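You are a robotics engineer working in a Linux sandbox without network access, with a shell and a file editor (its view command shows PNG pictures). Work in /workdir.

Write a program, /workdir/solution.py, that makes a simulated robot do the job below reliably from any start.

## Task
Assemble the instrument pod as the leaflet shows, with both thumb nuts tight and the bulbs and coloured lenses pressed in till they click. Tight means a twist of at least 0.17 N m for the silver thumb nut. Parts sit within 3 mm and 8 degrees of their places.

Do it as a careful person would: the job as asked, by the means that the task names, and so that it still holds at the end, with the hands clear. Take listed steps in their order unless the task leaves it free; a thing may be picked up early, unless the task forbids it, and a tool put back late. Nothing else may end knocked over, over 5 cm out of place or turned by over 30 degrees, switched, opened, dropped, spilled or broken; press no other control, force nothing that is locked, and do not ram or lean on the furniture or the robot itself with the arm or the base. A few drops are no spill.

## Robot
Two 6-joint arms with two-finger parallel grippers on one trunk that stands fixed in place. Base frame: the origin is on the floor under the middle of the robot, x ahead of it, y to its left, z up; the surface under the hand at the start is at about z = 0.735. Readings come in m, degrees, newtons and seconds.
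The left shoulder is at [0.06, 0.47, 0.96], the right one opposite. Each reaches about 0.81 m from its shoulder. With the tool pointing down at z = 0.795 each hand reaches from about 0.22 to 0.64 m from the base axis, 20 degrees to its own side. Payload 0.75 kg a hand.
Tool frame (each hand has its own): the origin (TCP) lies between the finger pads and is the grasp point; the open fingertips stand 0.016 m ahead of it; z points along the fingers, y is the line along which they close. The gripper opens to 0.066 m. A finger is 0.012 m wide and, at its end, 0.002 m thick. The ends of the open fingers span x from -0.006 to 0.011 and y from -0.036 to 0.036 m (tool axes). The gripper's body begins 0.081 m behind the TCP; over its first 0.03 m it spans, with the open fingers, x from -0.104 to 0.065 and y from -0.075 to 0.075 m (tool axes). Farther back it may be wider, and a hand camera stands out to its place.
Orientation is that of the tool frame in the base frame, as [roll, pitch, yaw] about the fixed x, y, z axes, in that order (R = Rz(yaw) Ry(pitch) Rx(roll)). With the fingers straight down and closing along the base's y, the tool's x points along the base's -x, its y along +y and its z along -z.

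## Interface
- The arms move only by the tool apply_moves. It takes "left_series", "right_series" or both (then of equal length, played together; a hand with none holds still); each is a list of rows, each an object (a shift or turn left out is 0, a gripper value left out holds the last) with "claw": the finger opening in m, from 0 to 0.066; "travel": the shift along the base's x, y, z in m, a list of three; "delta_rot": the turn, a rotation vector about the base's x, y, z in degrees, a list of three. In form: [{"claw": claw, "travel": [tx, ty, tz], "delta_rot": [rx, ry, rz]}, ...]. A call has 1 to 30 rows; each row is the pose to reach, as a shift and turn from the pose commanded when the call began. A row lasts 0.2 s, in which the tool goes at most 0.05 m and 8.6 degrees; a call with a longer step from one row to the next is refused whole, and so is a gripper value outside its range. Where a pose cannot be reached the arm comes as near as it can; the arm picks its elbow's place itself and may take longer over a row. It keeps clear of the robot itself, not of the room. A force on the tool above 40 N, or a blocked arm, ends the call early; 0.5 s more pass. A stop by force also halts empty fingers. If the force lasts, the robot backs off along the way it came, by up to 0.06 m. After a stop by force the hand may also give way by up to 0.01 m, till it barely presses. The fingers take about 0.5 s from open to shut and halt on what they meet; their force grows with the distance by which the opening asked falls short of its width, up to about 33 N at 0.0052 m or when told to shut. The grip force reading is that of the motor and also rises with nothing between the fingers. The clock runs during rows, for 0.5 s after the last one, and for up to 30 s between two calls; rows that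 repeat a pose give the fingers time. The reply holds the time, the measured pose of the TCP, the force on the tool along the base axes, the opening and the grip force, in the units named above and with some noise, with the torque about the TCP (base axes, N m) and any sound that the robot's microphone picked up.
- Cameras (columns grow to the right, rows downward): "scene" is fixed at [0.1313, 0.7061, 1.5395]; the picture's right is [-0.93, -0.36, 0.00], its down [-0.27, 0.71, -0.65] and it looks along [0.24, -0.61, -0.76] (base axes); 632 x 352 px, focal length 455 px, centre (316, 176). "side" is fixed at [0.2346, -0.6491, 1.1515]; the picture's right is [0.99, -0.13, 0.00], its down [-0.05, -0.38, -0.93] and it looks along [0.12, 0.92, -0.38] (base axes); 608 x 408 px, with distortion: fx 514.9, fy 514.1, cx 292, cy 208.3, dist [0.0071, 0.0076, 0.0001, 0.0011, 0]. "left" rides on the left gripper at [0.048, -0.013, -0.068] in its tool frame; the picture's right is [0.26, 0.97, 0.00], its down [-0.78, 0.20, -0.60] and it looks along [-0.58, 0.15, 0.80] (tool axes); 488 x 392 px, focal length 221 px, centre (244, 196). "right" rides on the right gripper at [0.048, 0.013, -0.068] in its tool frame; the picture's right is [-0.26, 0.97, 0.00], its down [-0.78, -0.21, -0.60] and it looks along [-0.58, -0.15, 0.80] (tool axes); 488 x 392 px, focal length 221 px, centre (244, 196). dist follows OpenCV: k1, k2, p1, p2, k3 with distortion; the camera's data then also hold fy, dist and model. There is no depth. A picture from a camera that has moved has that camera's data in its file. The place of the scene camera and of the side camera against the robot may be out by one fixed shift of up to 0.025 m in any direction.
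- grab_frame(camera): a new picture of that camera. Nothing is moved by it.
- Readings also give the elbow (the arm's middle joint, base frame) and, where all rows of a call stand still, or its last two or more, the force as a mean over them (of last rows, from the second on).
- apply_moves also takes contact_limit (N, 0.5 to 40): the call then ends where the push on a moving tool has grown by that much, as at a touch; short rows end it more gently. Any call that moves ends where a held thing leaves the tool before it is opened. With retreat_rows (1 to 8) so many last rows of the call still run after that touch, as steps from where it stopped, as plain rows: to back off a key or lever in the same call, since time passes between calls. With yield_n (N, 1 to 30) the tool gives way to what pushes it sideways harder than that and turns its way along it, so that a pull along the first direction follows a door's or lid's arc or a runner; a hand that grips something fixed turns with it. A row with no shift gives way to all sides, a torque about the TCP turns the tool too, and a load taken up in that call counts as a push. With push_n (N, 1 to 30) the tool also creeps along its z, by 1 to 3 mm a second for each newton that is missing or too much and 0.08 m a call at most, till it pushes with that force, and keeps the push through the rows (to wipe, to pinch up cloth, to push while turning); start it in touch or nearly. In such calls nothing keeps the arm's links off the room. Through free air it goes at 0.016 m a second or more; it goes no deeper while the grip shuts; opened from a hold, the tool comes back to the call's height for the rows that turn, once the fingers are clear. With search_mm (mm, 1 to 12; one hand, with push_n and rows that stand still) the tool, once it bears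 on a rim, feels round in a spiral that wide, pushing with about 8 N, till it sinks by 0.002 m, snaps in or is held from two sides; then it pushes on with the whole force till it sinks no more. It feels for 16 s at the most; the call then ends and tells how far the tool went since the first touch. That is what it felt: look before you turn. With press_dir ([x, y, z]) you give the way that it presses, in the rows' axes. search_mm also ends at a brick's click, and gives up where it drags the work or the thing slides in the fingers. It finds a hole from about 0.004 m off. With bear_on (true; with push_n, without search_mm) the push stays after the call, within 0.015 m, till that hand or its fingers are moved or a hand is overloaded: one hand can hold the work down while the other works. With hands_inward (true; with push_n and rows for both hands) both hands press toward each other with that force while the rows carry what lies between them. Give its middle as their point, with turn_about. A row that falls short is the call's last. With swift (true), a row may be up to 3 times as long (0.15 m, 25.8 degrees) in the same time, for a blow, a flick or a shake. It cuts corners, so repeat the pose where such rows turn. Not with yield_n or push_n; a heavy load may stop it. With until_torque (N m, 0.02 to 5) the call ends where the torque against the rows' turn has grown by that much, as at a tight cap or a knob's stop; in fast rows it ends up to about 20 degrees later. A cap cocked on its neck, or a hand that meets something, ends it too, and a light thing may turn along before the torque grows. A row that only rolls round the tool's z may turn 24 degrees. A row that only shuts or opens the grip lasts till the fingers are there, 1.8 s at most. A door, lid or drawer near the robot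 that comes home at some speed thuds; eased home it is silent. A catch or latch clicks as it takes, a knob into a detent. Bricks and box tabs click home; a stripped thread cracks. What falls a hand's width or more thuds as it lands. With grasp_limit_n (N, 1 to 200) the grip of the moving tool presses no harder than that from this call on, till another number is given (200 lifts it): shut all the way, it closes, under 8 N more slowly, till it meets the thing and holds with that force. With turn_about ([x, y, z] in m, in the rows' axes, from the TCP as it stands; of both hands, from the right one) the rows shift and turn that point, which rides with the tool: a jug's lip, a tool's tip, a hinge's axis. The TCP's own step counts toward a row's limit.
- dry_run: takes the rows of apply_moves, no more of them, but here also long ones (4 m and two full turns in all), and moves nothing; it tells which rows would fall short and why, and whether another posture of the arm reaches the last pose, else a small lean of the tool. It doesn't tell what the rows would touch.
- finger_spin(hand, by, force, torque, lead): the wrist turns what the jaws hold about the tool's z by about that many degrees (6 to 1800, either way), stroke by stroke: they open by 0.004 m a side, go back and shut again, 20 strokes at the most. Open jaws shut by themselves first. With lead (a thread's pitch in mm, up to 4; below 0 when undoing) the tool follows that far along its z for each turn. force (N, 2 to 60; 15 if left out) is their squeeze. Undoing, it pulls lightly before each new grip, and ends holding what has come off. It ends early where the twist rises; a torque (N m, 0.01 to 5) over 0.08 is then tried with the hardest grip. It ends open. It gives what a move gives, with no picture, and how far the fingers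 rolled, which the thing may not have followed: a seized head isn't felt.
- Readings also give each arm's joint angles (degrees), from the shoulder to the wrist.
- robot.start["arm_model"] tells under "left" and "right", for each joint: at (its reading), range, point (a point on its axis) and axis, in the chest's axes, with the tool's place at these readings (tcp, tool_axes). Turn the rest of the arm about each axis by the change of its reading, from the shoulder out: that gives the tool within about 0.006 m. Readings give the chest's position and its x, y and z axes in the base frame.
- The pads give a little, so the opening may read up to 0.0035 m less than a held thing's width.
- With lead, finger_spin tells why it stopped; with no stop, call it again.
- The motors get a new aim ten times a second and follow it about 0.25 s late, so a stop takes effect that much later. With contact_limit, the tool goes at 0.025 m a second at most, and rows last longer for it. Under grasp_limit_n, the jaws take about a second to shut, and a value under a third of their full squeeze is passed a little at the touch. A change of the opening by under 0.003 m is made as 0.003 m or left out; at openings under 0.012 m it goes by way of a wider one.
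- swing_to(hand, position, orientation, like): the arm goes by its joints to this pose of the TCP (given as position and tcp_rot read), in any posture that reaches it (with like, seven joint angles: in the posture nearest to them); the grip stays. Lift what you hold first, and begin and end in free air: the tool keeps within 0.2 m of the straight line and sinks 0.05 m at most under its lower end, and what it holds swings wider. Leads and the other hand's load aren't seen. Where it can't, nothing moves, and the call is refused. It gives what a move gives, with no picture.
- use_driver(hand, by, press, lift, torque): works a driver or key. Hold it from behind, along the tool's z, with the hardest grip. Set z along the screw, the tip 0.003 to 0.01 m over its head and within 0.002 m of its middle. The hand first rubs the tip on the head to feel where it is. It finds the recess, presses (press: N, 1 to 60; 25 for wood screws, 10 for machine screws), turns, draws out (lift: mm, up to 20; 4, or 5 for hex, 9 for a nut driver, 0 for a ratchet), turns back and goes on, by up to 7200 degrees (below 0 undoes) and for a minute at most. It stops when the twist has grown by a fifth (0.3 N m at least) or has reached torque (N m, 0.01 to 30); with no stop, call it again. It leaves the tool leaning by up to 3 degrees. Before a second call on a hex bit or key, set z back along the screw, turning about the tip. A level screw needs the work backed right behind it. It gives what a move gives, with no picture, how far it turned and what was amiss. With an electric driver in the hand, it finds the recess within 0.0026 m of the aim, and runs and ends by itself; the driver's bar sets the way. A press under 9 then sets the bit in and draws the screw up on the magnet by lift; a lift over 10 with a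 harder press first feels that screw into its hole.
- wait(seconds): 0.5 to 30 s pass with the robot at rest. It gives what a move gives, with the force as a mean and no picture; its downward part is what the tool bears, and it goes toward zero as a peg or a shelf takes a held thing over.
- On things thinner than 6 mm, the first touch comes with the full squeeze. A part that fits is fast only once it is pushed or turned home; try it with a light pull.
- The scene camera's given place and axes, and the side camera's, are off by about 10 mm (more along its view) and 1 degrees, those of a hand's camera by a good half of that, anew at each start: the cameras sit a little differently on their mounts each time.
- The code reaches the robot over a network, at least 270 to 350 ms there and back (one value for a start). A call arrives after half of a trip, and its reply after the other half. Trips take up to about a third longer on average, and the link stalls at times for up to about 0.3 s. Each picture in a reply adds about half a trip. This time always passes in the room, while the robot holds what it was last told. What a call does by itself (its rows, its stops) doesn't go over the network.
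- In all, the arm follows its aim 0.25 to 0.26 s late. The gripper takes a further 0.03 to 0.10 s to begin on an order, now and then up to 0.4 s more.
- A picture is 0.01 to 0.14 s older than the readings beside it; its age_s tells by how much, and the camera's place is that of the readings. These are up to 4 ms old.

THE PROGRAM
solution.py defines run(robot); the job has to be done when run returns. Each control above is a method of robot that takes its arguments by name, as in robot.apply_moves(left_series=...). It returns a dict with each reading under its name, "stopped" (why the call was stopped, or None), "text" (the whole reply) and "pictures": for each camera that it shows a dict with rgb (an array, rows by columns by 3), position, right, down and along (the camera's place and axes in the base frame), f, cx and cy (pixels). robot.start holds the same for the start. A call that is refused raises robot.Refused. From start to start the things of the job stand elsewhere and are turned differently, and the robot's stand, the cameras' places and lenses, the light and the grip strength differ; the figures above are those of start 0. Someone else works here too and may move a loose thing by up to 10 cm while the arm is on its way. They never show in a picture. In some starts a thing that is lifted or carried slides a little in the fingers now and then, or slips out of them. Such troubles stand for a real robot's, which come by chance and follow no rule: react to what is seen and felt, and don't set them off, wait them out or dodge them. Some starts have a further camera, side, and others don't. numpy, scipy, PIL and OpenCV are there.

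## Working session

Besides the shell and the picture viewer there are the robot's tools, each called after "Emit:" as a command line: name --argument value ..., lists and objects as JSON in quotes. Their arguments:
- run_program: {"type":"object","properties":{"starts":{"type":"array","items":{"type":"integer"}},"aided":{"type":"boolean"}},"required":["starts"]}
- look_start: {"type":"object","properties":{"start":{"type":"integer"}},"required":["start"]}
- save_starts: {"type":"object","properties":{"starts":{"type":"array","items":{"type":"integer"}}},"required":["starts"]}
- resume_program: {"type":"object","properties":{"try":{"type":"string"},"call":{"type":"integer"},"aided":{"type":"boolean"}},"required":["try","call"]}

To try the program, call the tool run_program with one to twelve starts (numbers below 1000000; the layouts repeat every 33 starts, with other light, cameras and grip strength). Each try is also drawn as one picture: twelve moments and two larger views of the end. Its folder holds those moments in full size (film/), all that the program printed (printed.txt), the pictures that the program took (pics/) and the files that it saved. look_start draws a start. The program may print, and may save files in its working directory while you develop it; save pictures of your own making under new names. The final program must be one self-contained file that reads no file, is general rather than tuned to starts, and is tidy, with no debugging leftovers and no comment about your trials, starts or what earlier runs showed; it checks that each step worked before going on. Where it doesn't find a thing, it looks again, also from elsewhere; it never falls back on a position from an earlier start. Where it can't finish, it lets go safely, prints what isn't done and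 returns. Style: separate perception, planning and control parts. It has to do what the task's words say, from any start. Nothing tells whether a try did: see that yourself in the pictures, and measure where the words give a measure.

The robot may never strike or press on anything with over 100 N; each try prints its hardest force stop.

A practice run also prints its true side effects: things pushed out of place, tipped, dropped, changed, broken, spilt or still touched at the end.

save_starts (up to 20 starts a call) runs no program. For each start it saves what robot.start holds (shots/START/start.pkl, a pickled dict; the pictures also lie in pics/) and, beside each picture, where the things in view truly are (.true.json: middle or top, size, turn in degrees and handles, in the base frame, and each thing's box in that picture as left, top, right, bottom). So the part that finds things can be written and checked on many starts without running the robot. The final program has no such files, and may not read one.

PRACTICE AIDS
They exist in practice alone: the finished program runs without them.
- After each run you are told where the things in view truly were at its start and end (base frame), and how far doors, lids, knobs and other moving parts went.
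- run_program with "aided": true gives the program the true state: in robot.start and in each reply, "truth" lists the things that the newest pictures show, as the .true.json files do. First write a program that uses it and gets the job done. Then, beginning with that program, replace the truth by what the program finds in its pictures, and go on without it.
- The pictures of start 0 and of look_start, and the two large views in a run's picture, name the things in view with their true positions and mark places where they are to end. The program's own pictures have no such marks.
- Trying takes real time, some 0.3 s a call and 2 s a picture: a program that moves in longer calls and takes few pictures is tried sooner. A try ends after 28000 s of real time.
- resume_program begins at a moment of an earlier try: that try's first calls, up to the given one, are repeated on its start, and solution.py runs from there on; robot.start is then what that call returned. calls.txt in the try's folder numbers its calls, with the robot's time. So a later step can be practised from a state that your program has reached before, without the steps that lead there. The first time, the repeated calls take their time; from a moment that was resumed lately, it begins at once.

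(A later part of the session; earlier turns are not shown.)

```bash
cd /workdir && cat src/f_planning.py
```

```text
# ======================================================================================
# Planning: room for the hand
# ======================================================================================

HAND_BODY = [box_corners((-28, 34), (-76, 76), (-112, -70)), box_corners((20, 66), (-28, 28), (-92, -60)),
             box_corners((-106, -20), (-24, 24), (-152, -98)), box_corners((-36, 36), (-36, 36), (-235, -110))]
BODY_FACES = [faces(corners) for corners in HAND_BODY]
FINGER_FACES = faces(FINGER_HULL * MM)
HAND_BALLS = np.array([(3, 35, 10, 8), (3, -35, 10, 8), (3, 42, -30, 24), (3, -42, -30, 24), (3, 45, -90, 34),
                       (3, -45, -90, 34), (45, 0, -78, 36), (-78, 0, -125, 34), (0, 0, -140, 40), (0, 0, -190, 40)]) * MM
STAND_EDGE = np.array([0.17, 0.833])


def wall(outline, bottom, top):
    """Points (m) on an upright wall that follows an outline (mm)."""
    return np.vstack([np.c_[outline[0], np.full(len(outline[0]), z)] for z in np.arange(top, bottom, -9.0)]) * MM


def lattice(x, y, z, step):
    return np.array(list(itertools.product(*(np.arange(a, b + 1, step) for a, b in (x, y, z))))) * MM


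def fixed_obstacles():
    """The racks, the board's edge, and the room taken by the leaflet and the things at the table's ends."""
    leaflet = lattice((0, 0), (-330, 330), (20, 280), 22)
    leaflet[:, 0] = 0.215 + 0.5 * leaflet[:, 2]
    racks = [wall(rounded_box(x, y, *RACK_HALF, 1, 3), 2, 10) for x, y, _ in RACKS]
    return np.vstack([*racks, wall(rounded_box(*BOARD, 1, 3), -1, 0), leaflet,
                      lattice((60, 330), (440, 530), (40, 130), 30), lattice((200, 350), (-510, -420), (20, 110), 30)])


FIXED_OBSTACLES = fixed_obstacles()


def clearance(poses, opening, obstacles):
    """Least distance of the fingers and of the hand's body from the obstacles or the floor, for each pose."""
    poses = np.asarray(poses).reshape(-1, 4, 4)
    result = np.zeros((2, len(poses)))
    middles = poses[:, :3, 3] - 0.1 * poses[:, :3, 2]
    near = np.all((obstacles > middles.min(0) - 0.17) & (obstacles < middles.max(0) + 0.17), 1)
    points = np.c_[obstacles[near], np.ones(near.sum())].astype(np.float32).T
    for k, T in enumerate(poses):
        local = inv(T).astype(np.float32) @ points
        local = local[:, (abs(local[0] + 0.02) < 0.11) & (abs(local[1]) < 0.1) & (abs(local[2] + 0.1) < 0.14)]
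        body = min((F @ local).max(0).min(initial=1) for F in BODY_FACES)
        local[1] = abs(local[1]) - opening / 2
        fingers = (FINGER_FACES @ local).max(0).min(initial=1)
        for row, (room, corners) in enumerate(((fingers, finger_corners(opening)), (body, HAND_BODY))):
            corners = carry(T, np.vstack(corners))
            result[row, k] = min(room, (corners[:, 2] - floor_height(corners)).min())
    return result


def body_room(hand, q):
    """Distance of the hand from the robot's stand and from the arm's own base, beyond what the robot demands."""
    T = forward(hand, q)
    points = HAND_BALLS[:, :3] @ np.swapaxes(T[..., :3, :3], -1, -2) + T[..., None, :3, 3]
    beyond = points[..., ::2] - STAND_EDGE
    stand = np.linalg.norm(np.maximum(beyond, 0), axis=-1) + np.minimum(beyond.max(-1), 0) - 12 * MM
    around = points - shoulder(hand)
    around[..., 2] = np.maximum(around[..., 2] - 0.05, 0)
    return (np.minimum(stand, np.linalg.norm(around, axis=-1) - 0.112) - HAND_BALLS[:, 3]).min(-1)


def strain(calibration, q):
    """How awkward postures are: near a limit, the straight elbow or wrist, or the robot. Inf if impossible."""
    margin = np.minimum(q - JOINT_LIMITS[:, 0], JOINT_LIMITS[:, 1] - q).min(-1)
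    stretch, bend, room = q[..., 2], abs(calibration.wrist_bend(q)), body_room(calibration.hand, q)
    cost = (ramp(margin, 25 * DEG, 4 * DEG) ** 2 + 3 * ramp(stretch, 55 * DEG, 22 * DEG) ** 2
            + 3 * ramp(bend, 35 * DEG, 10 * DEG) ** 2 + 2 * ramp(room, 0.025, 0) ** 2)
    return np.where((margin > 4 * DEG) & (stretch > 22 * DEG) & (bend > 10 * DEG) & (room > 0), cost, np.inf)


def postures(calibration, poses, lift=0.0):
    """For each pose the easier of the arm's two postures, and its strain there and on a lift from there."""
    options = []
    for bend in (1, -1):
        q = [calibration.joints(shift(h * Z) @ poses, bend) for h in sorted({0.0, lift})]
        steady = abs(q[-1] - q[0]).max(-1) < 45 * DEG
        cost = np.max([strain(calibration, p) for p in q], 0) + 0.3 * ramp(abs(q[0][..., 3]), 60 * DEG, 170 * DEG)
        options.append((q[0], np.where(steady, cost, np.inf)))
    (q_a, cost_a), (q_b, cost_b) = options
    return np.where((cost_a <= cost_b)[..., None], q_a, q_b), np.minimum(cost_a, cost_b)


def heading_to(calibration, point):
    d = point - calibration.shoulder()
    return np.arctan2(d[1], d[0])


def viewpoints(calibration, start, target, distance, yaw, tilt, opening, load):
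    """Postures, the best first, in which the camera sees the target clear of the fingers.

    The yaw is counted from the arm's own heading to the target.
    """
    yaws, tilts = (a.ravel() * DEG for a in np.meshgrid(np.arange(-40, 41, 10), np.arange(-30, 31, 5)))
    spot = carry(calibration.mount(), distance * unit(np.array([0, -0.36, 1])))
    poses = tool_pose(target, heading_to(calibration, target) + yaw + yaws, tilt + tilts) @ shift(-spot)
    poses = shift(np.maximum(SAFE_HEIGHT - lowest(poses, opening, load), 0)[:, None] * Z) @ poses
    q, cost = postures(calibration, poses)
    cost = 0.3 * cost + (yaws / (25 * DEG)) ** 2 + (tilts / (15 * DEG)) ** 2 + 0.2 * np.nan_to_num(abs(q - start).max(1))
    order = np.argsort(cost)[:25]
    return q[order[np.isfinite(cost[order])]]


def vantages(calibration, start, view, merit):
    """Postures, the best first, that shift the camera of a view to where a merit of the view is high."""
    moves = lattice((-160, 160), (-80, 80), (0, 160), 40)
    q = calibration.joints(shift(moves) @ calibration.tool(start), np.sign(calibration.wrist_bend(start)))
    cost = 5 * strain(calibration, q) + 100 * np.linalg.norm(moves, axis=1)
    for k in np.flatnonzero(np.isfinite(cost)):
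        cost[k] -= merit(View(view.rgb, view.focal, view.centre, shift(moves[k]) @ view.pose, view.hidden))
    return q[np.argsort(cost)[:min(10, np.isfinite(cost).sum())]]


def lowest(poses, opening, load):
    """Height of the lowest point of the hand and its load (corners in the tool frame)."""
    corners = np.vstack([*finger_corners(opening), *HAND_BODY, load])
    return (poses[..., 2, :3] @ corners.T).min(-1) + poses[..., 2, 3]


def overhead(pose, opening, load):
    """The pose straight above the given one at which the hand and its load pass over everything."""
    return shift(max(SAFE_HEIGHT - lowest(pose, opening, load), 0) * Z) @ pose


def with_crossings(stops):
    """Adds two stops wherever the wrist passes through straight, between which only the wrist bends."""
    result = stops[:1]
    for a, b in zip(stops, stops[1:]):
        if a[4] * b[4] < 0:
            middle = a + (b - a) * a[4] / (a[4] - b[4])
            result += [middle + np.sign(q[4]) * 4 * DEG * np.eye(6)[4] for q in (a, b)]
        result.append(b)
    return result


def route(calibration, start, goal, opening, load):
    """Joint waypoints between which the hand and its load stay in free air; None if there are none."""
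    floor = min(SAFE_HEIGHT, *lowest(calibration.tool(np.array([start, goal])), opening, load)) - 4 * MM
    for retreat in (0, 0.15, 0.3, 0.6, 1):
        ends = [q + retreat * (TUCKED - q) * (0, 1, 1, 0, 0, 0) for q in (start, goal)]
        stops = [start, *ends, goal] if retreat else [start, goal]
        stops = with_crossings(stops) if len(load) else stops
        path = np.vstack([np.linspace(a, b, 2 + int(abs(b - a).max() / (6 * DEG))) for a, b in zip(stops, stops[1:])])
        poses, room = calibration.tool(path), body_room(calibration.hand, path)
        if (lowest(poses, opening, load).min() >= floor and room.min() >= min(room[0], 0)
                and clearance(poses, opening, TALL_OBSTACLES).min() > 0.012):
            return stops[1:]
    return None


# ======================================================================================
# Planning: which hand takes a part how, and where it is set down on the way if need be
# ======================================================================================

FINGERTIPS = np.array([3.6, 0, 15.6]) * MM
SAFE_HEIGHT = 0.068
TUCKED = np.array([0, -15, 110, 0, 0, 0]) * DEG
TALL_OBSTACLES = FIXED_OBSTACLES[FIXED_OBSTACLES[:, 2] > 0.015]
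SPINS = turn(2, np.arange(0, 360, 15) * DEG)
APPROACH = 0.07


@dataclass
class Handling:
    """The ways to hold a kind of part, their costs where it is fitted, and how it can rest on a level top."""
    grips: np.ndarray
    fitting: np.ndarray
    width: float
    rests: list
    weight: float


def handling(point, bite, width, rests, weight, azimuths, pitches, fitting, offset=FINGERTIPS[0]):
    azimuth, pitch = (a.ravel() for a in np.meshgrid(azimuths, pitches))
    fingertips = np.array([offset, 0, FINGERTIPS[2] - bite * MM])
    return Handling(tool_pose(np.array(point) * MM, azimuth * DEG, pitch * DEG) @ shift(-fingertips),
                    fitting(pitch) + 0.0 * pitch, width * MM, rests, weight)


def peg_handling(kind):
    return handling((0, 0, 13.5), 2, 2 * kind.radius / MM, [kind.lying], 0.05, [0], np.arange(-150, 151, 7.5),
                    lambda pitch: np.where(abs(pitch) < 60, 2.0 * (pitch > 0), np.inf))


def gauge_handling(kind, bite, weight):
    return handling((0, 0, 26), bite, 2 * kind.radius / MM, [np.eye(4)], weight, np.arange(0, 360, 15),
                    np.arange(-45, 46, 15), lambda pitch: (pitch / 45) ** 2 * 0.5)


HANDLING = {
    **{kind: peg_handling(kind) for kind in (BULB, *LENSES.values())},
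    GAUGES[0]: gauge_handling(GAUGES[0], 7, 1.0),
    GAUGES[1]: gauge_handling(GAUGES[1], 11, 0.5),
    NUT: handling((0, 0, 8), 3.5, 24.5, [np.eye(4), NUT.lying], 0.3, [0], np.arange(-180, 180, 7.5),
                  lambda pitch: np.where(pitch == 0, 0, np.inf), offset=0),
    FASCIA: handling((*BAR[:2], 25), 3, 2 * BAR[3], [np.eye(4)], 1.0, [0, 180], np.arange(-45, 46, 7.5),
                     lambda pitch: (pitch / 45) ** 2 * 0.5),
}


def pod_skin():
    studs = [wall(circle(x, y, r, 8), bottom, top) for x, y in STUDS for r, bottom, top in ((3, 30, 50), (6, 5, 30))]
    rings = [wall(circle(0, y, outer - 1, 50), 11, 11.7) for y, _, outer in GAUGE_RINGS]
    sockets = [wall(circle(x, y, 7, 14), 10, SOCKET_TOP) for x, y in SOCKETS]
    rim = [wall(rounded_box(0, 0, 43 - d, 112 - d, 27 - d, 3), bottom, POD_RIM) for d, bottom in ((0, 2), (3, 17))]
    return np.vstack([*studs, *rings, *sockets, *rim, lattice((-36, 36), (-100, 100), (3, 3), 6)])


POD_SKIN = pod_skin()


def obstacles_for(scene, part):
    """Points on everything but the given part."""
    return np.vstack([FIXED_OBSTACLES, carry(scene.pod, POD_SKIN),
                      *(carry(p.pose, p.kind.skin) for p in scene.parts if p is not part)])


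def roomy_opening(tool, width, obstacles, lift=APPROACH):
    """The opening with which the hand best comes down to a pose and leaves it, and the cost of the tightness."""
    poses = shift(np.outer((0, 0.15, 0.4, 1), lift * Z)) @ tool
    best = (np.inf, None)
    for spare, cost in ((12 * MM, 0), (8 * MM, 0.3), (5 * MM, 1.2)):
        opening = min(width + spare, MAX_OPENING)
        if cost < best[0]:
            fingers, body = clearance(poses, opening, obstacles).min(1)
            if fingers > 0.2 * MM and body > 3 * MM:
                best = min(best, (cost + 2 * ramp(fingers, 1.2 * MM, 0) + ramp(body, 10 * MM, 0), opening))
    return best


class Sites:
    """The costs of having each hand, with each grip, at some poses of a part."""

    def __init__(self, calibrations, kind, poses, obstacles):
        self.width, self.obstacles, self.poses = HANDLING[kind].width, obstacles, poses
        self.spun = poses[:, None] @ (SPINS[:1] if kind.keyed else SPINS)
        self.tools = self.spun[:, None] @ HANDLING[kind].grips[None, :, None]
        roll, tilt = abs(self.tools[..., 2, 1]), np.arccos(np.clip(-self.tools[..., 2, 2], -1, 1))
        usable = (roll < max(0.1, roll.min() + 0.01)) & (tilt < 61 * DEG)
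        self.costs = np.full((len(calibrations), *usable.shape), np.inf)
        for cost, calibration in zip(self.costs, calibrations):
            cost[usable] = postures(calibration, self.tools[usable], APPROACH)[1] + 0.4 * tilt[usable] ** 2
        self.openings = {}

    def best(self):
        """Costs by hand, pose and grip."""
        return self.costs.min(-1)

    def confirm(self, hand, pose, grip):
        """Adds the cost of tightness to the best spin; says whether that had been done already."""
        key = (pose, grip, self.costs[hand, pose, grip].argmin())
        if key in self.openings:
            return True
        cost, self.openings[key] = roomy_opening(self.tools[key], self.width, self.obstacles)
        self.costs[(slice(None), *key)] += cost
        return False

    def choice(self, hand, pose, grip):
        """The part's pose, spun to suit the grip, and the opening."""
        spin = self.costs[hand, pose, grip].argmin()
        return self.spun[pose, spin], self.openings[pose, grip, spin]


def resting_places(kind, obstacles):
    """Poses in which a part can be set down in the open."""
    low = cKDTree(obstacles[obstacles[:, 2] > TABLE_Z][:, :2])
    spots = lattice((-100, 140), (-260, 260), (0, 0), 30)
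    poses = np.array([level(p, yaw) @ rest for rest in HANDLING[kind].rests for p in spots
                      for yaw in np.arange(0, 360, 30) * DEG])
    footprint = kind.skin[::max(1, len(kind.skin) // 150)]
    points = footprint @ np.swapaxes(poses[:, :3, :3], 1, 2) + poses[:, None, :3, 3]
    room = low.query(points[..., :2], distance_upper_bound=0.05)[0].min(1)
    return poses[room > 0.012], ramp(room[room > 0.012], 0.03, 0.012)


@dataclass
class Transfer:
    """One carry of a part: the hand and the grip by index, the part's poses and the openings at both ends."""
    hand: int
    grip: int
    start: np.ndarray
    opening: float
    goal: np.ndarray
    release: float
    final: bool
    cost: float


def plan_transfer(calibrations, kind, pose, seat, obstacles, bias=0.0, held=False):
    """The first carry of the cheapest chain that brings a part to its seat, with up to two stops on the way.

    bias adds to the cost of the first hand and grip; for a part that is held already it is their whole cost.
    """
    stop_cost, grips = 1.5, HANDLING[kind].grips
    start, finish = (Sites(calibrations, kind, T[None], obstacles) for T in (pose, seat))
    rests = None
    while True:
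        values, stops = [finish.best()[:, 0] + HANDLING[kind].fitting], []
        for _ in range(2 if rests else 0):
            resting = rests.best()
            onward = (resting + values[-1][:, None]).transpose(1, 0, 2).reshape(len(rests.poses), -1)
            via = resting + (onward.min(1) + crowding + stop_cost)[:, None]
            stops.append((via.argmin(1), onward.argmin(1)))
            values.append(via.min(1))
        total = (0 if held else start.best()[:, 0]) + bias + np.array(values)
        legs, hand, grip = np.unravel_index(total.argmin(), total.shape)
        if total.min() > stop_cost + 1 and rests is None:
            places, crowding = resting_places(kind, obstacles)
            rests = Sites(calibrations, kind, places, obstacles)
            continue
        if not np.isfinite(total.min()):
            raise Failed(f"no way was found to bring the {kind.name} to its place")
        chain, holder = [(start, hand, 0, grip)], (hand, grip)
        for place_for, holder_for in reversed(stops[:legs]):
            place = place_for[holder]
            chain.append((rests, holder[0], place, holder[1]))
            holder = divmod(holder_for[place], len(grips))
            chain.append((rests, holder[0], place, holder[1]))
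        chain.append((finish, holder[0], 0, holder[1]))
        if all([sites.confirm(*key) for sites, *key in chain[held:]]):
            first = (pose, None) if held else start.choice(*chain[0][1:])
            return Transfer(hand, grip, *first, *chain[1][0].choice(*chain[1][1:]), legs == 0, total.min())
```

```bash
cd /workdir && cat src/g_control.py
```

```text
# ======================================================================================
# Control: the arms
# ======================================================================================

class Link:
    """The robot, its latest readings, and the sounds that it has heard."""

    def __init__(self, robot):
        self.robot, self.reply = robot, robot.start
        self.sounds = []

    def call(self, control, **arguments):
        try:
            self.reply = getattr(self.robot, control)(**arguments)
        except self.robot.Refused as refusal:
            raise Failed(f"{control} was refused: {refusal}") from None
        for line in self.reply["text"].splitlines():
            if line.startswith("heard:"):
                self.sounds += line[len("heard:"):].replace(",", " ").split()
        return self.reply


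def camera_pose(picture):
    U, _, V = np.linalg.svd(np.array([picture["right"], picture["down"], picture["along"]]).T)
    T = shift(picture["position"])
    T[:3, :3] = U @ V
    return T


def sag(hand, q):
    """How far the arm's weight draws each joint from its command."""
    L = weight_levers(hand, q)
    return np.array([0, 1.63 * L[0] + 1.76 * L[1], 2.0 * L[2], 3.5 * L[3], 1.95 * L[4], 0]) * DEG


def slack(hand, q):
    """How far a joint's command has to lead before the joint overcomes its friction."""
    return np.array([0.28, 0.1 + 1.365 * abs(weight_levers(hand, q)[1]), 0.42, 0.12, 0.11, 0.26]) * DEG


STIFFNESS = np.array([95, 240, 240, 50, 88, 20])
NO_LOAD = np.zeros((0, 3))


class Arm:
    """One arm, moved in true world poses: makes up for its calibration errors, sag and friction."""
    ROW_SHIFT, ROW_TURN, ROWS = 0.047, 8.2 * DEG, 30

    def __init__(self, link, hand):
        self.link, self.hand = link, hand
        start = read_pose(link.reply, hand)
        self.calibration = Calibration(hand, inv(start) @ camera_pose(link.reply["pictures"][hand]), USUAL_BASE)
        self.white_balance = np.ones(3)
        self.aim = None
        self.held = None
        self.taken_at = None
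        self.parked = False

    @property
    def q(self):
        return read_joints(self.link.reply, self.hand)

    @property
    def pose(self):
        return self.calibration.tool(self.q)

    @property
    def bend(self):
        return 1 if self.calibration.wrist_bend(self.q) >= 0 else -1

    @property
    def opening(self):
        return self.link.reply[self.hand + "_gripper_width"]

    @property
    def load(self):
        """The corners of the held part in the tool frame."""
        return carry(self.held.pose, self.held.kind.corners) if self.held else NO_LOAD

    def look(self):
        picture = self.link.robot.grab_frame(camera=self.hand)["pictures"][self.hand]
        view = View((picture["rgb"] * self.white_balance).astype(np.float32), picture["f"],
                    np.array([picture["cx"], picture["cy"]]) - 0.5, self.calibration.mount())
        held = [solid.corners for solid in self.held.solids] if self.held else []
        view.hidden = silhouette(view, finger_corners(self.opening) + held, 4)
        view.pose = self.pose @ view.pose
        return view

    def holding(self, q, push=0.0):
        """The command that holds the joints at q while the fingertips bear their load and push down."""
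        force = ((HANDLING[self.held.kind].weight if self.held else 0) - push) * Z
        true = q + self.calibration.offsets(q, self.calibration.x)
        tips = carry(forward(self.hand, true), FINGERTIPS - 2 * MM * Z)
        return q - sag(self.hand, q) + force @ jacobian(self.hand, true, tips)[:3] / STIFFNESS

    def jump(self, command):
        """Sends one joint command, which also makes the commanded pose known."""
        T, like = forward(self.hand, command), np.zeros(7)
        like[READ_INDEX] = command * READ_SIGN[self.hand] / DEG
        self.link.call("swing_to", hand=self.hand, position=T[:3, 3].tolist(), like=like.tolist(),
                       orientation=Rotation.from_matrix(T[:3, :3]).as_euler("xyz", degrees=True).tolist())
        self.aim = None if self.link.reply["stopped"] else T
        if self.aim is None:
            raise Failed(f"the {self.hand} arm was stopped on its way: {self.link.reply['stopped']}")

    def command(self, commands, claw=None, **options):
        """Sends joint commands as rows, with further rows wherever a step would be too long."""
        if self.aim is None:
            self.jump(self.holding(self.q))
        poses = [self.aim]
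        for T in forward(self.hand, np.array(commands)):
            step, last = gap(poses[-1], T), poses[-1]
            n = int(max(np.linalg.norm(step[:3]) / self.ROW_SHIFT, np.linalg.norm(step[3:]) / self.ROW_TURN)) + 1
            poses += [blend(last, T, (k + 1) / n) for k in range(n)]
        for batch in np.array_split(np.array(poses[1:]), (len(poses) - 2) // self.ROWS + 1):
            steps = [gap(self.aim, T) for T in batch]
            rows = [{"travel": s[:3].tolist(), "delta_rot": (s[3:] / DEG).tolist()} for s in steps]
            if claw is not None:
                rows = [{**row, "claw": float(claw)} for row in rows]
            reply = self.link.call("apply_moves", **{self.hand + "_series": rows}, **options)
            self.aim = None if reply["stopped"] or "out of reach" in reply["text"] else batch[-1]
            if self.aim is None:
                return False
        return True

    def follow(self, path, claw=None, dwell=1, **options):
        """Leads the joints along a path of readings, ahead of their friction, and lets them rest at its end."""
        path = np.vstack([self.q, path])
        heading = np.zeros(6)
        commands = []
        for before, q in zip(path, path[1:]):
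            heading = np.where(abs(q - before) > 0.004 * DEG, np.sign(q - before), heading)
            commands.append(self.holding(q) + heading * slack(self.hand, q))
        commands += commands[-1:] * dwell + [self.holding(path[-1])]
        return self.command(commands, claw, **options)

    def line(self, goal, step=0.012, claw=None, **options):
        """Moves the tool along a straight line, with a slow end."""
        start = self.pose
        way = gap(start, goal)
        rows = int(max(np.linalg.norm(way[:3]) / step, np.linalg.norm(way[3:]) / (5 * DEG))) + 1
        share = np.r_[np.linspace(0, 1 - 0.25 / rows, rows + 1)[1:], 1]
        path = self.calibration.joints(np.array([blend(start, goal, t) for t in share]), self.bend)
        if np.isnan(path).any():
            raise Failed(f"the {self.hand} arm cannot reach that far")
        if not self.follow(path, claw, **options):
            raise Failed(f"the {self.hand} arm fell short: {self.link.reply['stopped'] or 'out of reach'}")

    def swing(self, *stops):
        """Goes through free air, straight in joint space from stop to stop.

        With a load the robot swings the wrist only on one side of straight, so rows take it across.
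        """
        self.parked = False
        for stop in stops:
            start = self.q
            if self.held and start[4] * stop[4] < 0:
                self.follow(np.linspace(start, stop, 4)[1:])
                continue
            for q in np.linspace(start, stop, 2 + int(abs(stop - start).max() / (100 * DEG)))[1:]:
                self.jump(self.holding(q) + np.sign(stop - start) * slack(self.hand, q))

    def travel(self, q):
        stops = route(self.calibration, self.q, q, self.opening, self.load)
        if stops is None:
            raise Failed(f"the {self.hand} arm has no free way")
        self.swing(*stops)

    def hover(self, pose):
        """Travels to the safe height over a pose, in the posture that suits that pose."""
        q, cost = postures(self.calibration, pose[None], APPROACH)
        bend = 1 if self.calibration.wrist_bend(q[0]) >= 0 else -1
        q = self.calibration.joints(overhead(pose, self.opening, self.load), bend)
        if np.isnan(q).any():
            raise Failed(f"the {self.hand} arm cannot reach that far")
        self.travel(q)

    def rise(self):
        """Lifts the hand straight up to the safe height."""
        self.line(shift(3 * MM * Z) @ overhead(self.pose, self.opening, self.load))

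    def park(self):
        if not self.parked:
            self.travel(inverse(self.hand, tool_pose([0.3, 0.44 * SIDE[self.hand], 1.05], 0, 0)))
            self.parked = True

    def look_from(self, options):
        """A picture from the first of these postures that the arm can get to, or None."""
        for q in options:
            stops = route(self.calibration, self.q, q, self.opening, self.load)
            if stops:
                self.swing(*stops)
                return self.look()
        return None

    def look_at(self, target, distance, yaw=0, tilt=0):
        """A picture of a place from about the given direction (degrees), or None if the arm can't get there."""
        return self.look_from(viewpoints(self.calibration, self.q, np.asarray(target, float), distance, yaw * DEG,
                                         tilt * DEG, self.opening, self.load))

    def settle(self, goal, within, step=0.004, tries=3):
        """Goes to a pose, and corrects while the tool is farther off than within along the world's axes."""
        for _ in range(tries):
            self.line(goal, step)
            if np.all(abs(gap(goal, self.pose)[:3]) < within):
                break

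    def push(self, pose, start, end):
        """Holds the tool to a pose while its downward push goes from one force to another."""
        q = self.calibration.joints(pose, self.bend)
        forces = np.linspace(start, end, 2 + int(abs(end - start) / 2.5))[1:]
        return self.command([self.holding(q, force) for force in (*forces, end)])

    def roll(self, pose, start, end, push=0.0, sink=0.0, **options):
        """Holds the tool to a pose, pushing down and sinking, while the last joint goes from start to end."""
        share = np.linspace(0, 1, 2 + int(abs(end - start) / (8 * DEG)))[1:]
        path = self.calibration.joints(shift(-sink * np.outer(share, Z)) @ pose, self.bend)
        path[:, 5] = start + (end - start) * share
        return self.command([self.holding(q, push) for q in path], **options)

    def grip(self, opening, **options):
        self.link.call("apply_moves", **{self.hand + "_series": [{"claw": float(opening)}]}, **options)
```

```bash
cd /workdir && cat src/h_task.py
```

```text
# ======================================================================================
# The job: getting to know the arms and the table
# ======================================================================================

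FIRST_LOOKS = ((-0.12, 0.16, 0.33, 0, -10), (0.03, 0.16, 0.33, 0, 0), (0.16, 0.16, 0.33, 0, 15))
SURVEY = ((0.15, 0.27, 0.25, 0, 20), (0.03, 0.15, 0.22, -60, 20), (-0.04, 0.3, 0.22, -95, 0), (0, 0.08, 0.2, -150, -40),
          (-0.1, 0.02, 0.25, -20, 10), (-0.08, 0.22, 0.22, 0, 20), (0.12, 0.1, 0.24, 0, 35), (0.03, 0.15, 0.22, 60, 20),
          (0.06, 0.33, 0.22, 95, 0), (0, 0.08, 0.2, 150, -40))
POD_IN_VIEW = 60
STOCK = {FASCIA: 1, GAUGES[0]: 1, GAUGES[1]: 1, BULB: 3, NUT: 2, **{kind: 1 for kind in LENSES.values()}}


def tour(arm, looks, swerve=0):
    """Pictures of the arm's half of the table, each with the joint readings."""
    for x, y, distance, yaw, tilt in looks:
        view = arm.look_at([x, y * SIDE[arm.hand], 0], distance, yaw + swerve, tilt)
        if view:
            yield view, arm.q


def calibrate(arm, swerve):
    """Learns the arm's and its camera's errors from pictures of the board, and returns those pictures."""
    calibration = arm.calibration = Calibration(arm.hand, arm.calibration.nominal_mount, arm.calibration.rough_base)
    shots = list(tour(arm, FIRST_LOOKS, swerve))

    def posed():
        return [View(v.rgb, v.focal, v.centre, calibration.tool(q) @ calibration.mount(), v.hidden) for v, q in shots]

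    def learn(k):
        reaches = (20, 14, 10, 7, 5, 3, 2, 2) if len(calibration.sightings) < 7 else (7, 5, 3, 2, 2)
        fit = fit_camera(posed()[k], np.eye(4), spread(20 * MM, 4 * DEG), reaches)
        if fit.share > 0.6:
            calibration.add(shots[k][1], fit)

    first = shots[0][0]
    fingers = View(np.max([v.rgb for v, _ in shots], 0), first.focal, first.centre, calibration.mount())
    mount = fit_mount(fingers, arm.opening)
    calibration.add(None, mount)
    board = find_board(posed())
    if mount.share < 0.7 or board is None:
        raise Failed(f"the {arm.hand} camera did not make out the fingers and the board")
    calibration.rough_base = inv(board) @ calibration.rough_base
    for k in np.roll(range(len(shots)), -1):
        learn(k)
    if len(calibration.sightings) < 3:
        raise Failed(f"the {arm.hand} camera's pictures did not match the board")
    for shot in tour(arm, SURVEY, swerve):
        shots.append(shot)
        learn(-1)
    if (np.linalg.norm(calibration.errors(calibration.x), axis=1) < 8).sum() < 9:
        raise Failed(f"the {arm.hand} arm could not be calibrated")
    views = posed()
    gain = (WOOD / wood_colour(views)).astype(np.float32)
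    arm.white_balance = arm.white_balance * gain
    return [View(v.rgb * gain, v.focal, v.centre, v.pose, v.hidden) for v in views]


def persist(tries, action):
    """Calls action(attempt) until it works."""
    for attempt in range(tries):
        try:
            return action(attempt)
        except Failed as trouble:
            if attempt == tries - 1:
                raise
            print(f"Trying again: {trouble}")


class Bench:
    """Both arms and the scene: finds parts, picks them up and sets them down."""

    def __init__(self, robot):
        self.link = Link(robot)
        self.arms = [Arm(self.link, hand) for hand in SIDE]
        self.scene = Scene()

    def use(self, arm):
        """Gets the other arm out of the way."""
        for other in self.arms:
            if other is not arm:
                other.park()
        return arm

    def nearest(self, point):
        return min(self.arms, key=lambda arm: np.linalg.norm(arm.calibration.shoulder() - point))

    def survey(self):
        views = []
        for arm in self.arms:
            views += persist(4, lambda attempt: calibrate(self.use(arm), (0, 20, -20, 35)[attempt]))
        if self.scene.see_pod(best_views(views, 0 * Z, 4)) is None:
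            self.find_pod(self.nearest(0 * Z))
        self.scene.take_stock(views, STOCK)

    def search(self, kind, around=None):
        """Looks for a missing part: first around a place, then over the whole table, and from other sides."""
        rounds = [[(self.nearest(around), around, yaw, 10) for yaw in (0, 60, -60)]] if around is not None else []
        for yaw, tilt in ((0, 10), (50, 20)):
            rounds.append([(arm, (x, y * SIDE[arm.hand], 0), yaw, tilt) for arm in self.arms
                           for x, y in ((-0.1, 0.07), (0.02, 0.05), (0.15, 0.1), (0.15, 0.3), (-0.08, 0.3))])
        for looks in rounds:
            views = [self.use(arm).look_at(target, 0.25, yaw, tilt) for arm, target, yaw, tilt in looks]
            views = [v for v in views if v]
            for inside_pod in (False, True) if views else ():
                self.scene.take_stock(views, {kind: STOCK[kind]}, inside_pod)
                if sum(p.kind is kind for p in self.scene.parts) == STOCK[kind]:
                    return

    def find_pod(self, arm):
        """Looks for the pod from above when it is not where it was."""
        views = []
        for yaw, tilt in ((0, 10), (50, 20), (-50, 20)):
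            views += filter(None, [self.use(arm).look_at(self.scene.pod[:3, 3], 0.27, yaw, tilt)])
            if views and self.scene.see_pod(views, rough_pod(views, self.scene.fitted(FASCIA))) is not None:
                return
        raise Failed("the pod was not found")

    def watch_pod(self, arm):
        """Updates the pod's pose with a hand that hovers over it, from aside if what it holds is in the way."""
        view = arm.look()
        if self.scene.shows_pod(view) < POD_IN_VIEW:
            view = arm.look_from(vantages(arm.calibration, arm.q, view, self.scene.shows_pod)) or view
        if self.scene.see_pod([view]) is None:
            self.find_pod(arm)

    def inspect(self, arm, part):
        """Takes a close look at a loose part from two sides and updates its pose. Returns the pictures."""
        kind, views = part.kind, []
        distance = 0.15 + 1.2 * min(kind.radius, 0.06)
        for looks in (((0, 0), (55, 20)), ((-55, 20),)):
            views += filter(None, [self.use(arm).look_at(part.middle, distance, *look) for look in looks])
            if not views:
                continue
            found = [refine(views, kind, part.pose, steady) for steady in {part.steady, False}]
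            found.append(find_fascia(views) if kind is FASCIA else recognise(views, kind, part.middle, self.scene.floor, 5))
            best = max(found, key=lambda s: s.score)
            if best.score > (0.72 if len(views) < 3 else 0.55):
                part.pose, part.steady = best.pose, best.steady
                return views
        self.scene.parts.remove(part)
        self.search(kind, part.middle * (1, 1, 0))
        raise Failed(f"the {kind.name} was not where it had been")

    def plan(self, part, seat, bias=0.0, held=False):
        return plan_transfer([arm.calibration for arm in self.arms], part.kind, part.pose, self.scene.pod @ seat,
                             obstacles_for(self.scene, part), bias, held)

    def prepare(self, part, seat):
        """Has the part inspected by the arm that is to pick it up. Returns the plan and the pictures."""
        try:
            hand = self.plan(part, seat).hand
        except Failed:
            hand = self.arms.index(self.nearest(part.middle))
        for loyalty in (0.7, 10):
            views = self.inspect(self.arms[hand], part)
            transfer = self.plan(part, seat, loyalty * (np.arange(2) != hand)[:, None])
            if transfer.hand == hand:
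                return transfer, views
            hand = transfer.hand
        raise Failed(f"neither hand can take the {part.kind.name}")

    def pick(self, part, transfer, views):
        arm, kind = self.arms[transfer.hand], part.kind
        grip = HANDLING[kind].grips[transfer.grip]
        arm.grip(transfer.opening)
        arm.hover(transfer.start @ grip)
        arm.line(shift((0.012 + 0.5 * kind.height) * Z) @ transfer.start @ grip)
        view = arm.look()
        if refine([view], kind, transfer.start, part.steady).score < 0.3:
            raise Failed(f"the {kind.name} has moved")
        part.pose = kind.fit([*views, view], transfer.start, resting_prior(part.steady)).pose
        arm.settle(part.pose @ grip, 1.3 * MM, 0.005)
        arm.grip(0)
        arm.held, arm.taken_at = Part(kind, inv(arm.pose) @ part.pose), (arm.pose, transfer.opening)
        self.check_hold(arm, arm.look())
        arm.rise()
        self.check_hold(arm, arm.look())

    def check_hold(self, arm, view):
        """Makes sure that the part is between the fingers, and updates its pose there."""
        kind = arm.held.kind
        if not -5 * MM < arm.opening - HANDLING[kind].width < 2.5 * MM:
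            raise Failed(f"the {kind.name} is not held as it should be")
        arm.held.pose = see_held(view, arm.calibration.mount(), arm.held, arm.opening).pose

    def let_go(self, arm, part, opening):
        part.pose = arm.pose @ arm.held.pose
        arm.grip(opening)
        arm.held = None
        arm.rise()

    def set_down(self, arm, part, transfer):
        arm.hover(transfer.goal @ inv(arm.held.pose))
        self.check_hold(arm, arm.look())
        pose = transfer.goal @ inv(arm.held.pose)
        arm.line(shift(0.008 * Z) @ pose)
        arm.line(shift(-1.5 * MM * Z) @ pose, 0.003)
        self.let_go(arm, part, transfer.release)
        part.pose, part.steady = transfer.goal, True

    def bring(self, part, seat):
        """Brings a part over its seat, by way of the board if need be. Returns the arm that holds it and the plan."""
        for _ in range(5):
            transfer, views = self.prepare(part, seat)
            arm = self.arms[transfer.hand]
            self.pick(part, transfer, views)
            for _ in range(3):
                if not transfer.final:
                    break
                planned = self.scene.pod
                arm.hover(transfer.goal @ inv(arm.held.pose))
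                self.watch_pod(arm)
                if np.linalg.norm(gap(planned, self.scene.pod) * (1, 1, 1, 0.1, 0.1, 0.1)) < 0.008:
                    transfer.goal = inv(planned) @ transfer.goal
                    return arm, transfer
                bias = np.full((2, len(HANDLING[part.kind].grips)), np.inf)
                bias[transfer.hand, transfer.grip] = 0
                transfer = self.plan(part, seat, bias, held=True)
            if transfer.final:
                break
            self.set_down(arm, part, transfer)
        raise Failed(f"the {part.kind.name} could not be brought to the pod")


# ======================================================================================
# The job: fitting the parts
# ======================================================================================

@dataclass
class Seat:
    """Where a part belongs in the pod's frame, the height above that at which it enters, and how it is fitted."""
    kind: Kind
    place: tuple
    mouth: float
    way: str

    @property
    def pose(self):
        return shift(np.array(self.place) * MM)


COVER = POD_RIM + FASCIA_TOP
SEATS = [*(Seat(BULB, (x, y, 4.5), 6 * MM, "press") for x, y in SOCKETS),
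         *(Seat(kind, (0, ring[0], POD_FLOOR), 9 * MM, "lay") for kind, ring in zip(GAUGES, GAUGE_RINGS)),
         Seat(FASCIA, (0, 0, POD_RIM), 18 * MM, "lay"),
         *(Seat(NUT, (x, y, COVER), (STUD_TOP - COVER) * MM, "screw") for x, y in STUDS),
         *(Seat(LENSES[tint], (x, BAR[1], POD_RIM + BAR_TOP - 6.5), 6.5 * MM, "press")
           for tint, (x, _) in COLLARS.items())]
STROKE = 160 * DEG
NUDGES = np.array([(0, 0, 0), (0, 0, 0), (1, 0, 0), (-1, 0, 0), (0, 1, 0), (0, -1, 0), (1, 1, 0), (-1, -1, 0),
                   (1, -1, 0), (-1, 1, 0)]) * 1.5 * MM


class Assembly(Bench):
    """Fits the parts in the leaflet's order."""

    def height(self, arm, goal):
        """How far the held part is above its goal."""
        return (arm.pose @ arm.held.pose)[2, 3] - goal[2, 3]

    def enter(self, arm, seat, spun, depth):
        """Lowers the held part into its seat's mouth by at least depth, aiming anew until it goes in."""
        goal = self.scene.pod @ spun
        arm.hover(goal @ inv(arm.held.pose))
        for nudge in NUDGES:
            arm.line(shift((seat.mouth + 0.01) * Z) @ goal @ inv(arm.held.pose))
            view = arm.look()
            self.check_hold(arm, view)
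            if self.scene.shows_pod(view) >= POD_IN_VIEW:
                pod = self.scene.see_pod([view])
                if pod is None:
                    raise Failed("the pod has moved")
                goal = pod @ spun
            tool = shift(nudge) @ goal @ inv(arm.held.pose)
            arm.settle(shift((seat.mouth + 0.0035) * Z) @ tool, np.array([0.7, 0.7, 1.5]) * MM)
            bottom = shift(max(seat.mouth - depth - 2 * MM, 0) * Z) @ tool
            arm.line(bottom, 0.002)
            arm.push(bottom, 0, 3)
            if self.height(arm, goal) < seat.mouth - depth:
                return goal, tool
        raise Failed(f"the {seat.kind.name} would not go into its place")

    def ease(self, arm, force):
        """Takes the push off without pulling."""
        for less in (force / 3, 1):
            if less < force:
                arm.push(arm.pose, force, less)
                force = less

    def press(self, arm, part, seat, transfer):
        self.link.sounds.clear()
        _, tool = self.enter(arm, seat, transfer.goal, 2.5 * MM)
        force = 3
        while force < 30 and "snap" not in self.link.sounds and arm.push(tool, force, force + 3):
            force += 3
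        self.ease(arm, force)
        self.let_go(arm, part, transfer.release)
        if "snap" not in self.link.sounds or "pop" in self.link.sounds:
            raise Failed(f"the {part.kind.name} did not click")

    def lay(self, arm, part, seat, transfer):
        self.enter(arm, seat, transfer.goal, seat.mouth - 2.5 * MM)
        self.ease(arm, 3)
        self.let_go(arm, part, transfer.release)

    def screw(self, arm, part, seat, transfer):
        roll = arm.calibration.joints(self.scene.pod @ transfer.goal @ inv(arm.held.pose), 1)[5]
        goal, tool = self.enter(arm, seat, transfer.goal @ turn(2, roll + STROKE), MM)
        for _ in range(8):
            tool = shift((*(tool[:2, 3] - arm.pose[:2, 3]), 0)) @ arm.pose
            for a in np.linspace(-STROKE, STROKE, 5)[:-1]:
                tool[2, 3] = arm.pose[2, 3]
                done = arm.roll(tool, a, a + STROKE / 2, 3, 0.5 * MM, until_torque=0.1)
                if not done:
                    break
            if not done:
                break
            part.pose = arm.pose @ arm.held.pose
            arm.push(arm.pose, 3, 0)
            arm.grip(transfer.release)
            held, arm.held = arm.held, None
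            arm.roll(arm.pose, arm.q[5], -STROKE)
            part.pose = NUT.fit([arm.look()], level(part.pose[:3, 3], 0), spread(2 * MM, DEG), (6, 4, 3, 2, 2)).pose
            q = arm.calibration.joints(level(part.pose[:3, 3], 0) @ HANDLING[NUT].grips[transfer.grip], 1)
            tool = arm.calibration.tool(np.r_[q[:5], -STROKE])
            arm.settle(tool, MM)
            arm.grip(0)
            arm.held = Part(NUT, inv(arm.pose) @ part.pose)
        self.tighten(arm, tool)
        self.let_go(arm, part, transfer.release)

    def tighten(self, arm, tool):
        pass

    def confirm(self, arm, part, seat):
        """Checks in a fresh picture that a part sits in its seat."""
        views = list(filter(None, [arm.look_at(part.middle, 0.19, 0, 15)])) or [arm.look()]
        if part.kind is not FASCIA:
            self.scene.see_pod(views)
        sighting = refine(views, part.kind, self.scene.pod @ seat.pose, True)
        error = gap(self.scene.pod @ seat.pose, sighting.pose)
        part.seat, part.pose = seat.pose, self.scene.pod @ seat.pose

    def fit(self, seat):
        if not self.scene.loose(seat.kind):
            self.search(seat.kind)
        if not self.scene.loose(seat.kind):
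            raise Failed(f"no {seat.kind.name} was found")
        part = min(self.scene.loose(seat.kind), key=lambda p: np.linalg.norm(p.middle - self.scene.pod[:3, 3]))
        try:
            arm, transfer = self.bring(part, seat.pose)
            getattr(self, seat.way)(arm, part, seat, transfer)
            self.confirm(arm, part, seat)
        except Failed:
            self.recover(part, seat)
            raise

    def recover(self, part, seat):
        """Leaves both hands empty and in free air. A part that is still held is put back where it was taken."""
        for arm in self.arms:
            if arm.held and arm.opening < HANDLING[part.kind].width - 6 * MM:
                part.pose = settled(part.kind, (arm.pose @ arm.held.pose)[None], self.scene.floor)[0]
                part.steady, arm.held = False, None
            if lowest(arm.pose, arm.opening, arm.load) < SAFE_HEIGHT - 5 * MM:
                arm.rise()
            if arm.held:
                tool, opening = arm.taken_at
                arm.hover(tool)
                arm.line(shift(0.008 * Z) @ tool)
                arm.line(tool, 0.003)
                self.let_go(arm, part, opening)

    def build(self):
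        self.survey()
        for seat in SEATS:
            persist(3, lambda _: self.fit(seat))
        for arm in self.arms:
            arm.park()


def run(robot):
    Assembly(robot).build()
```

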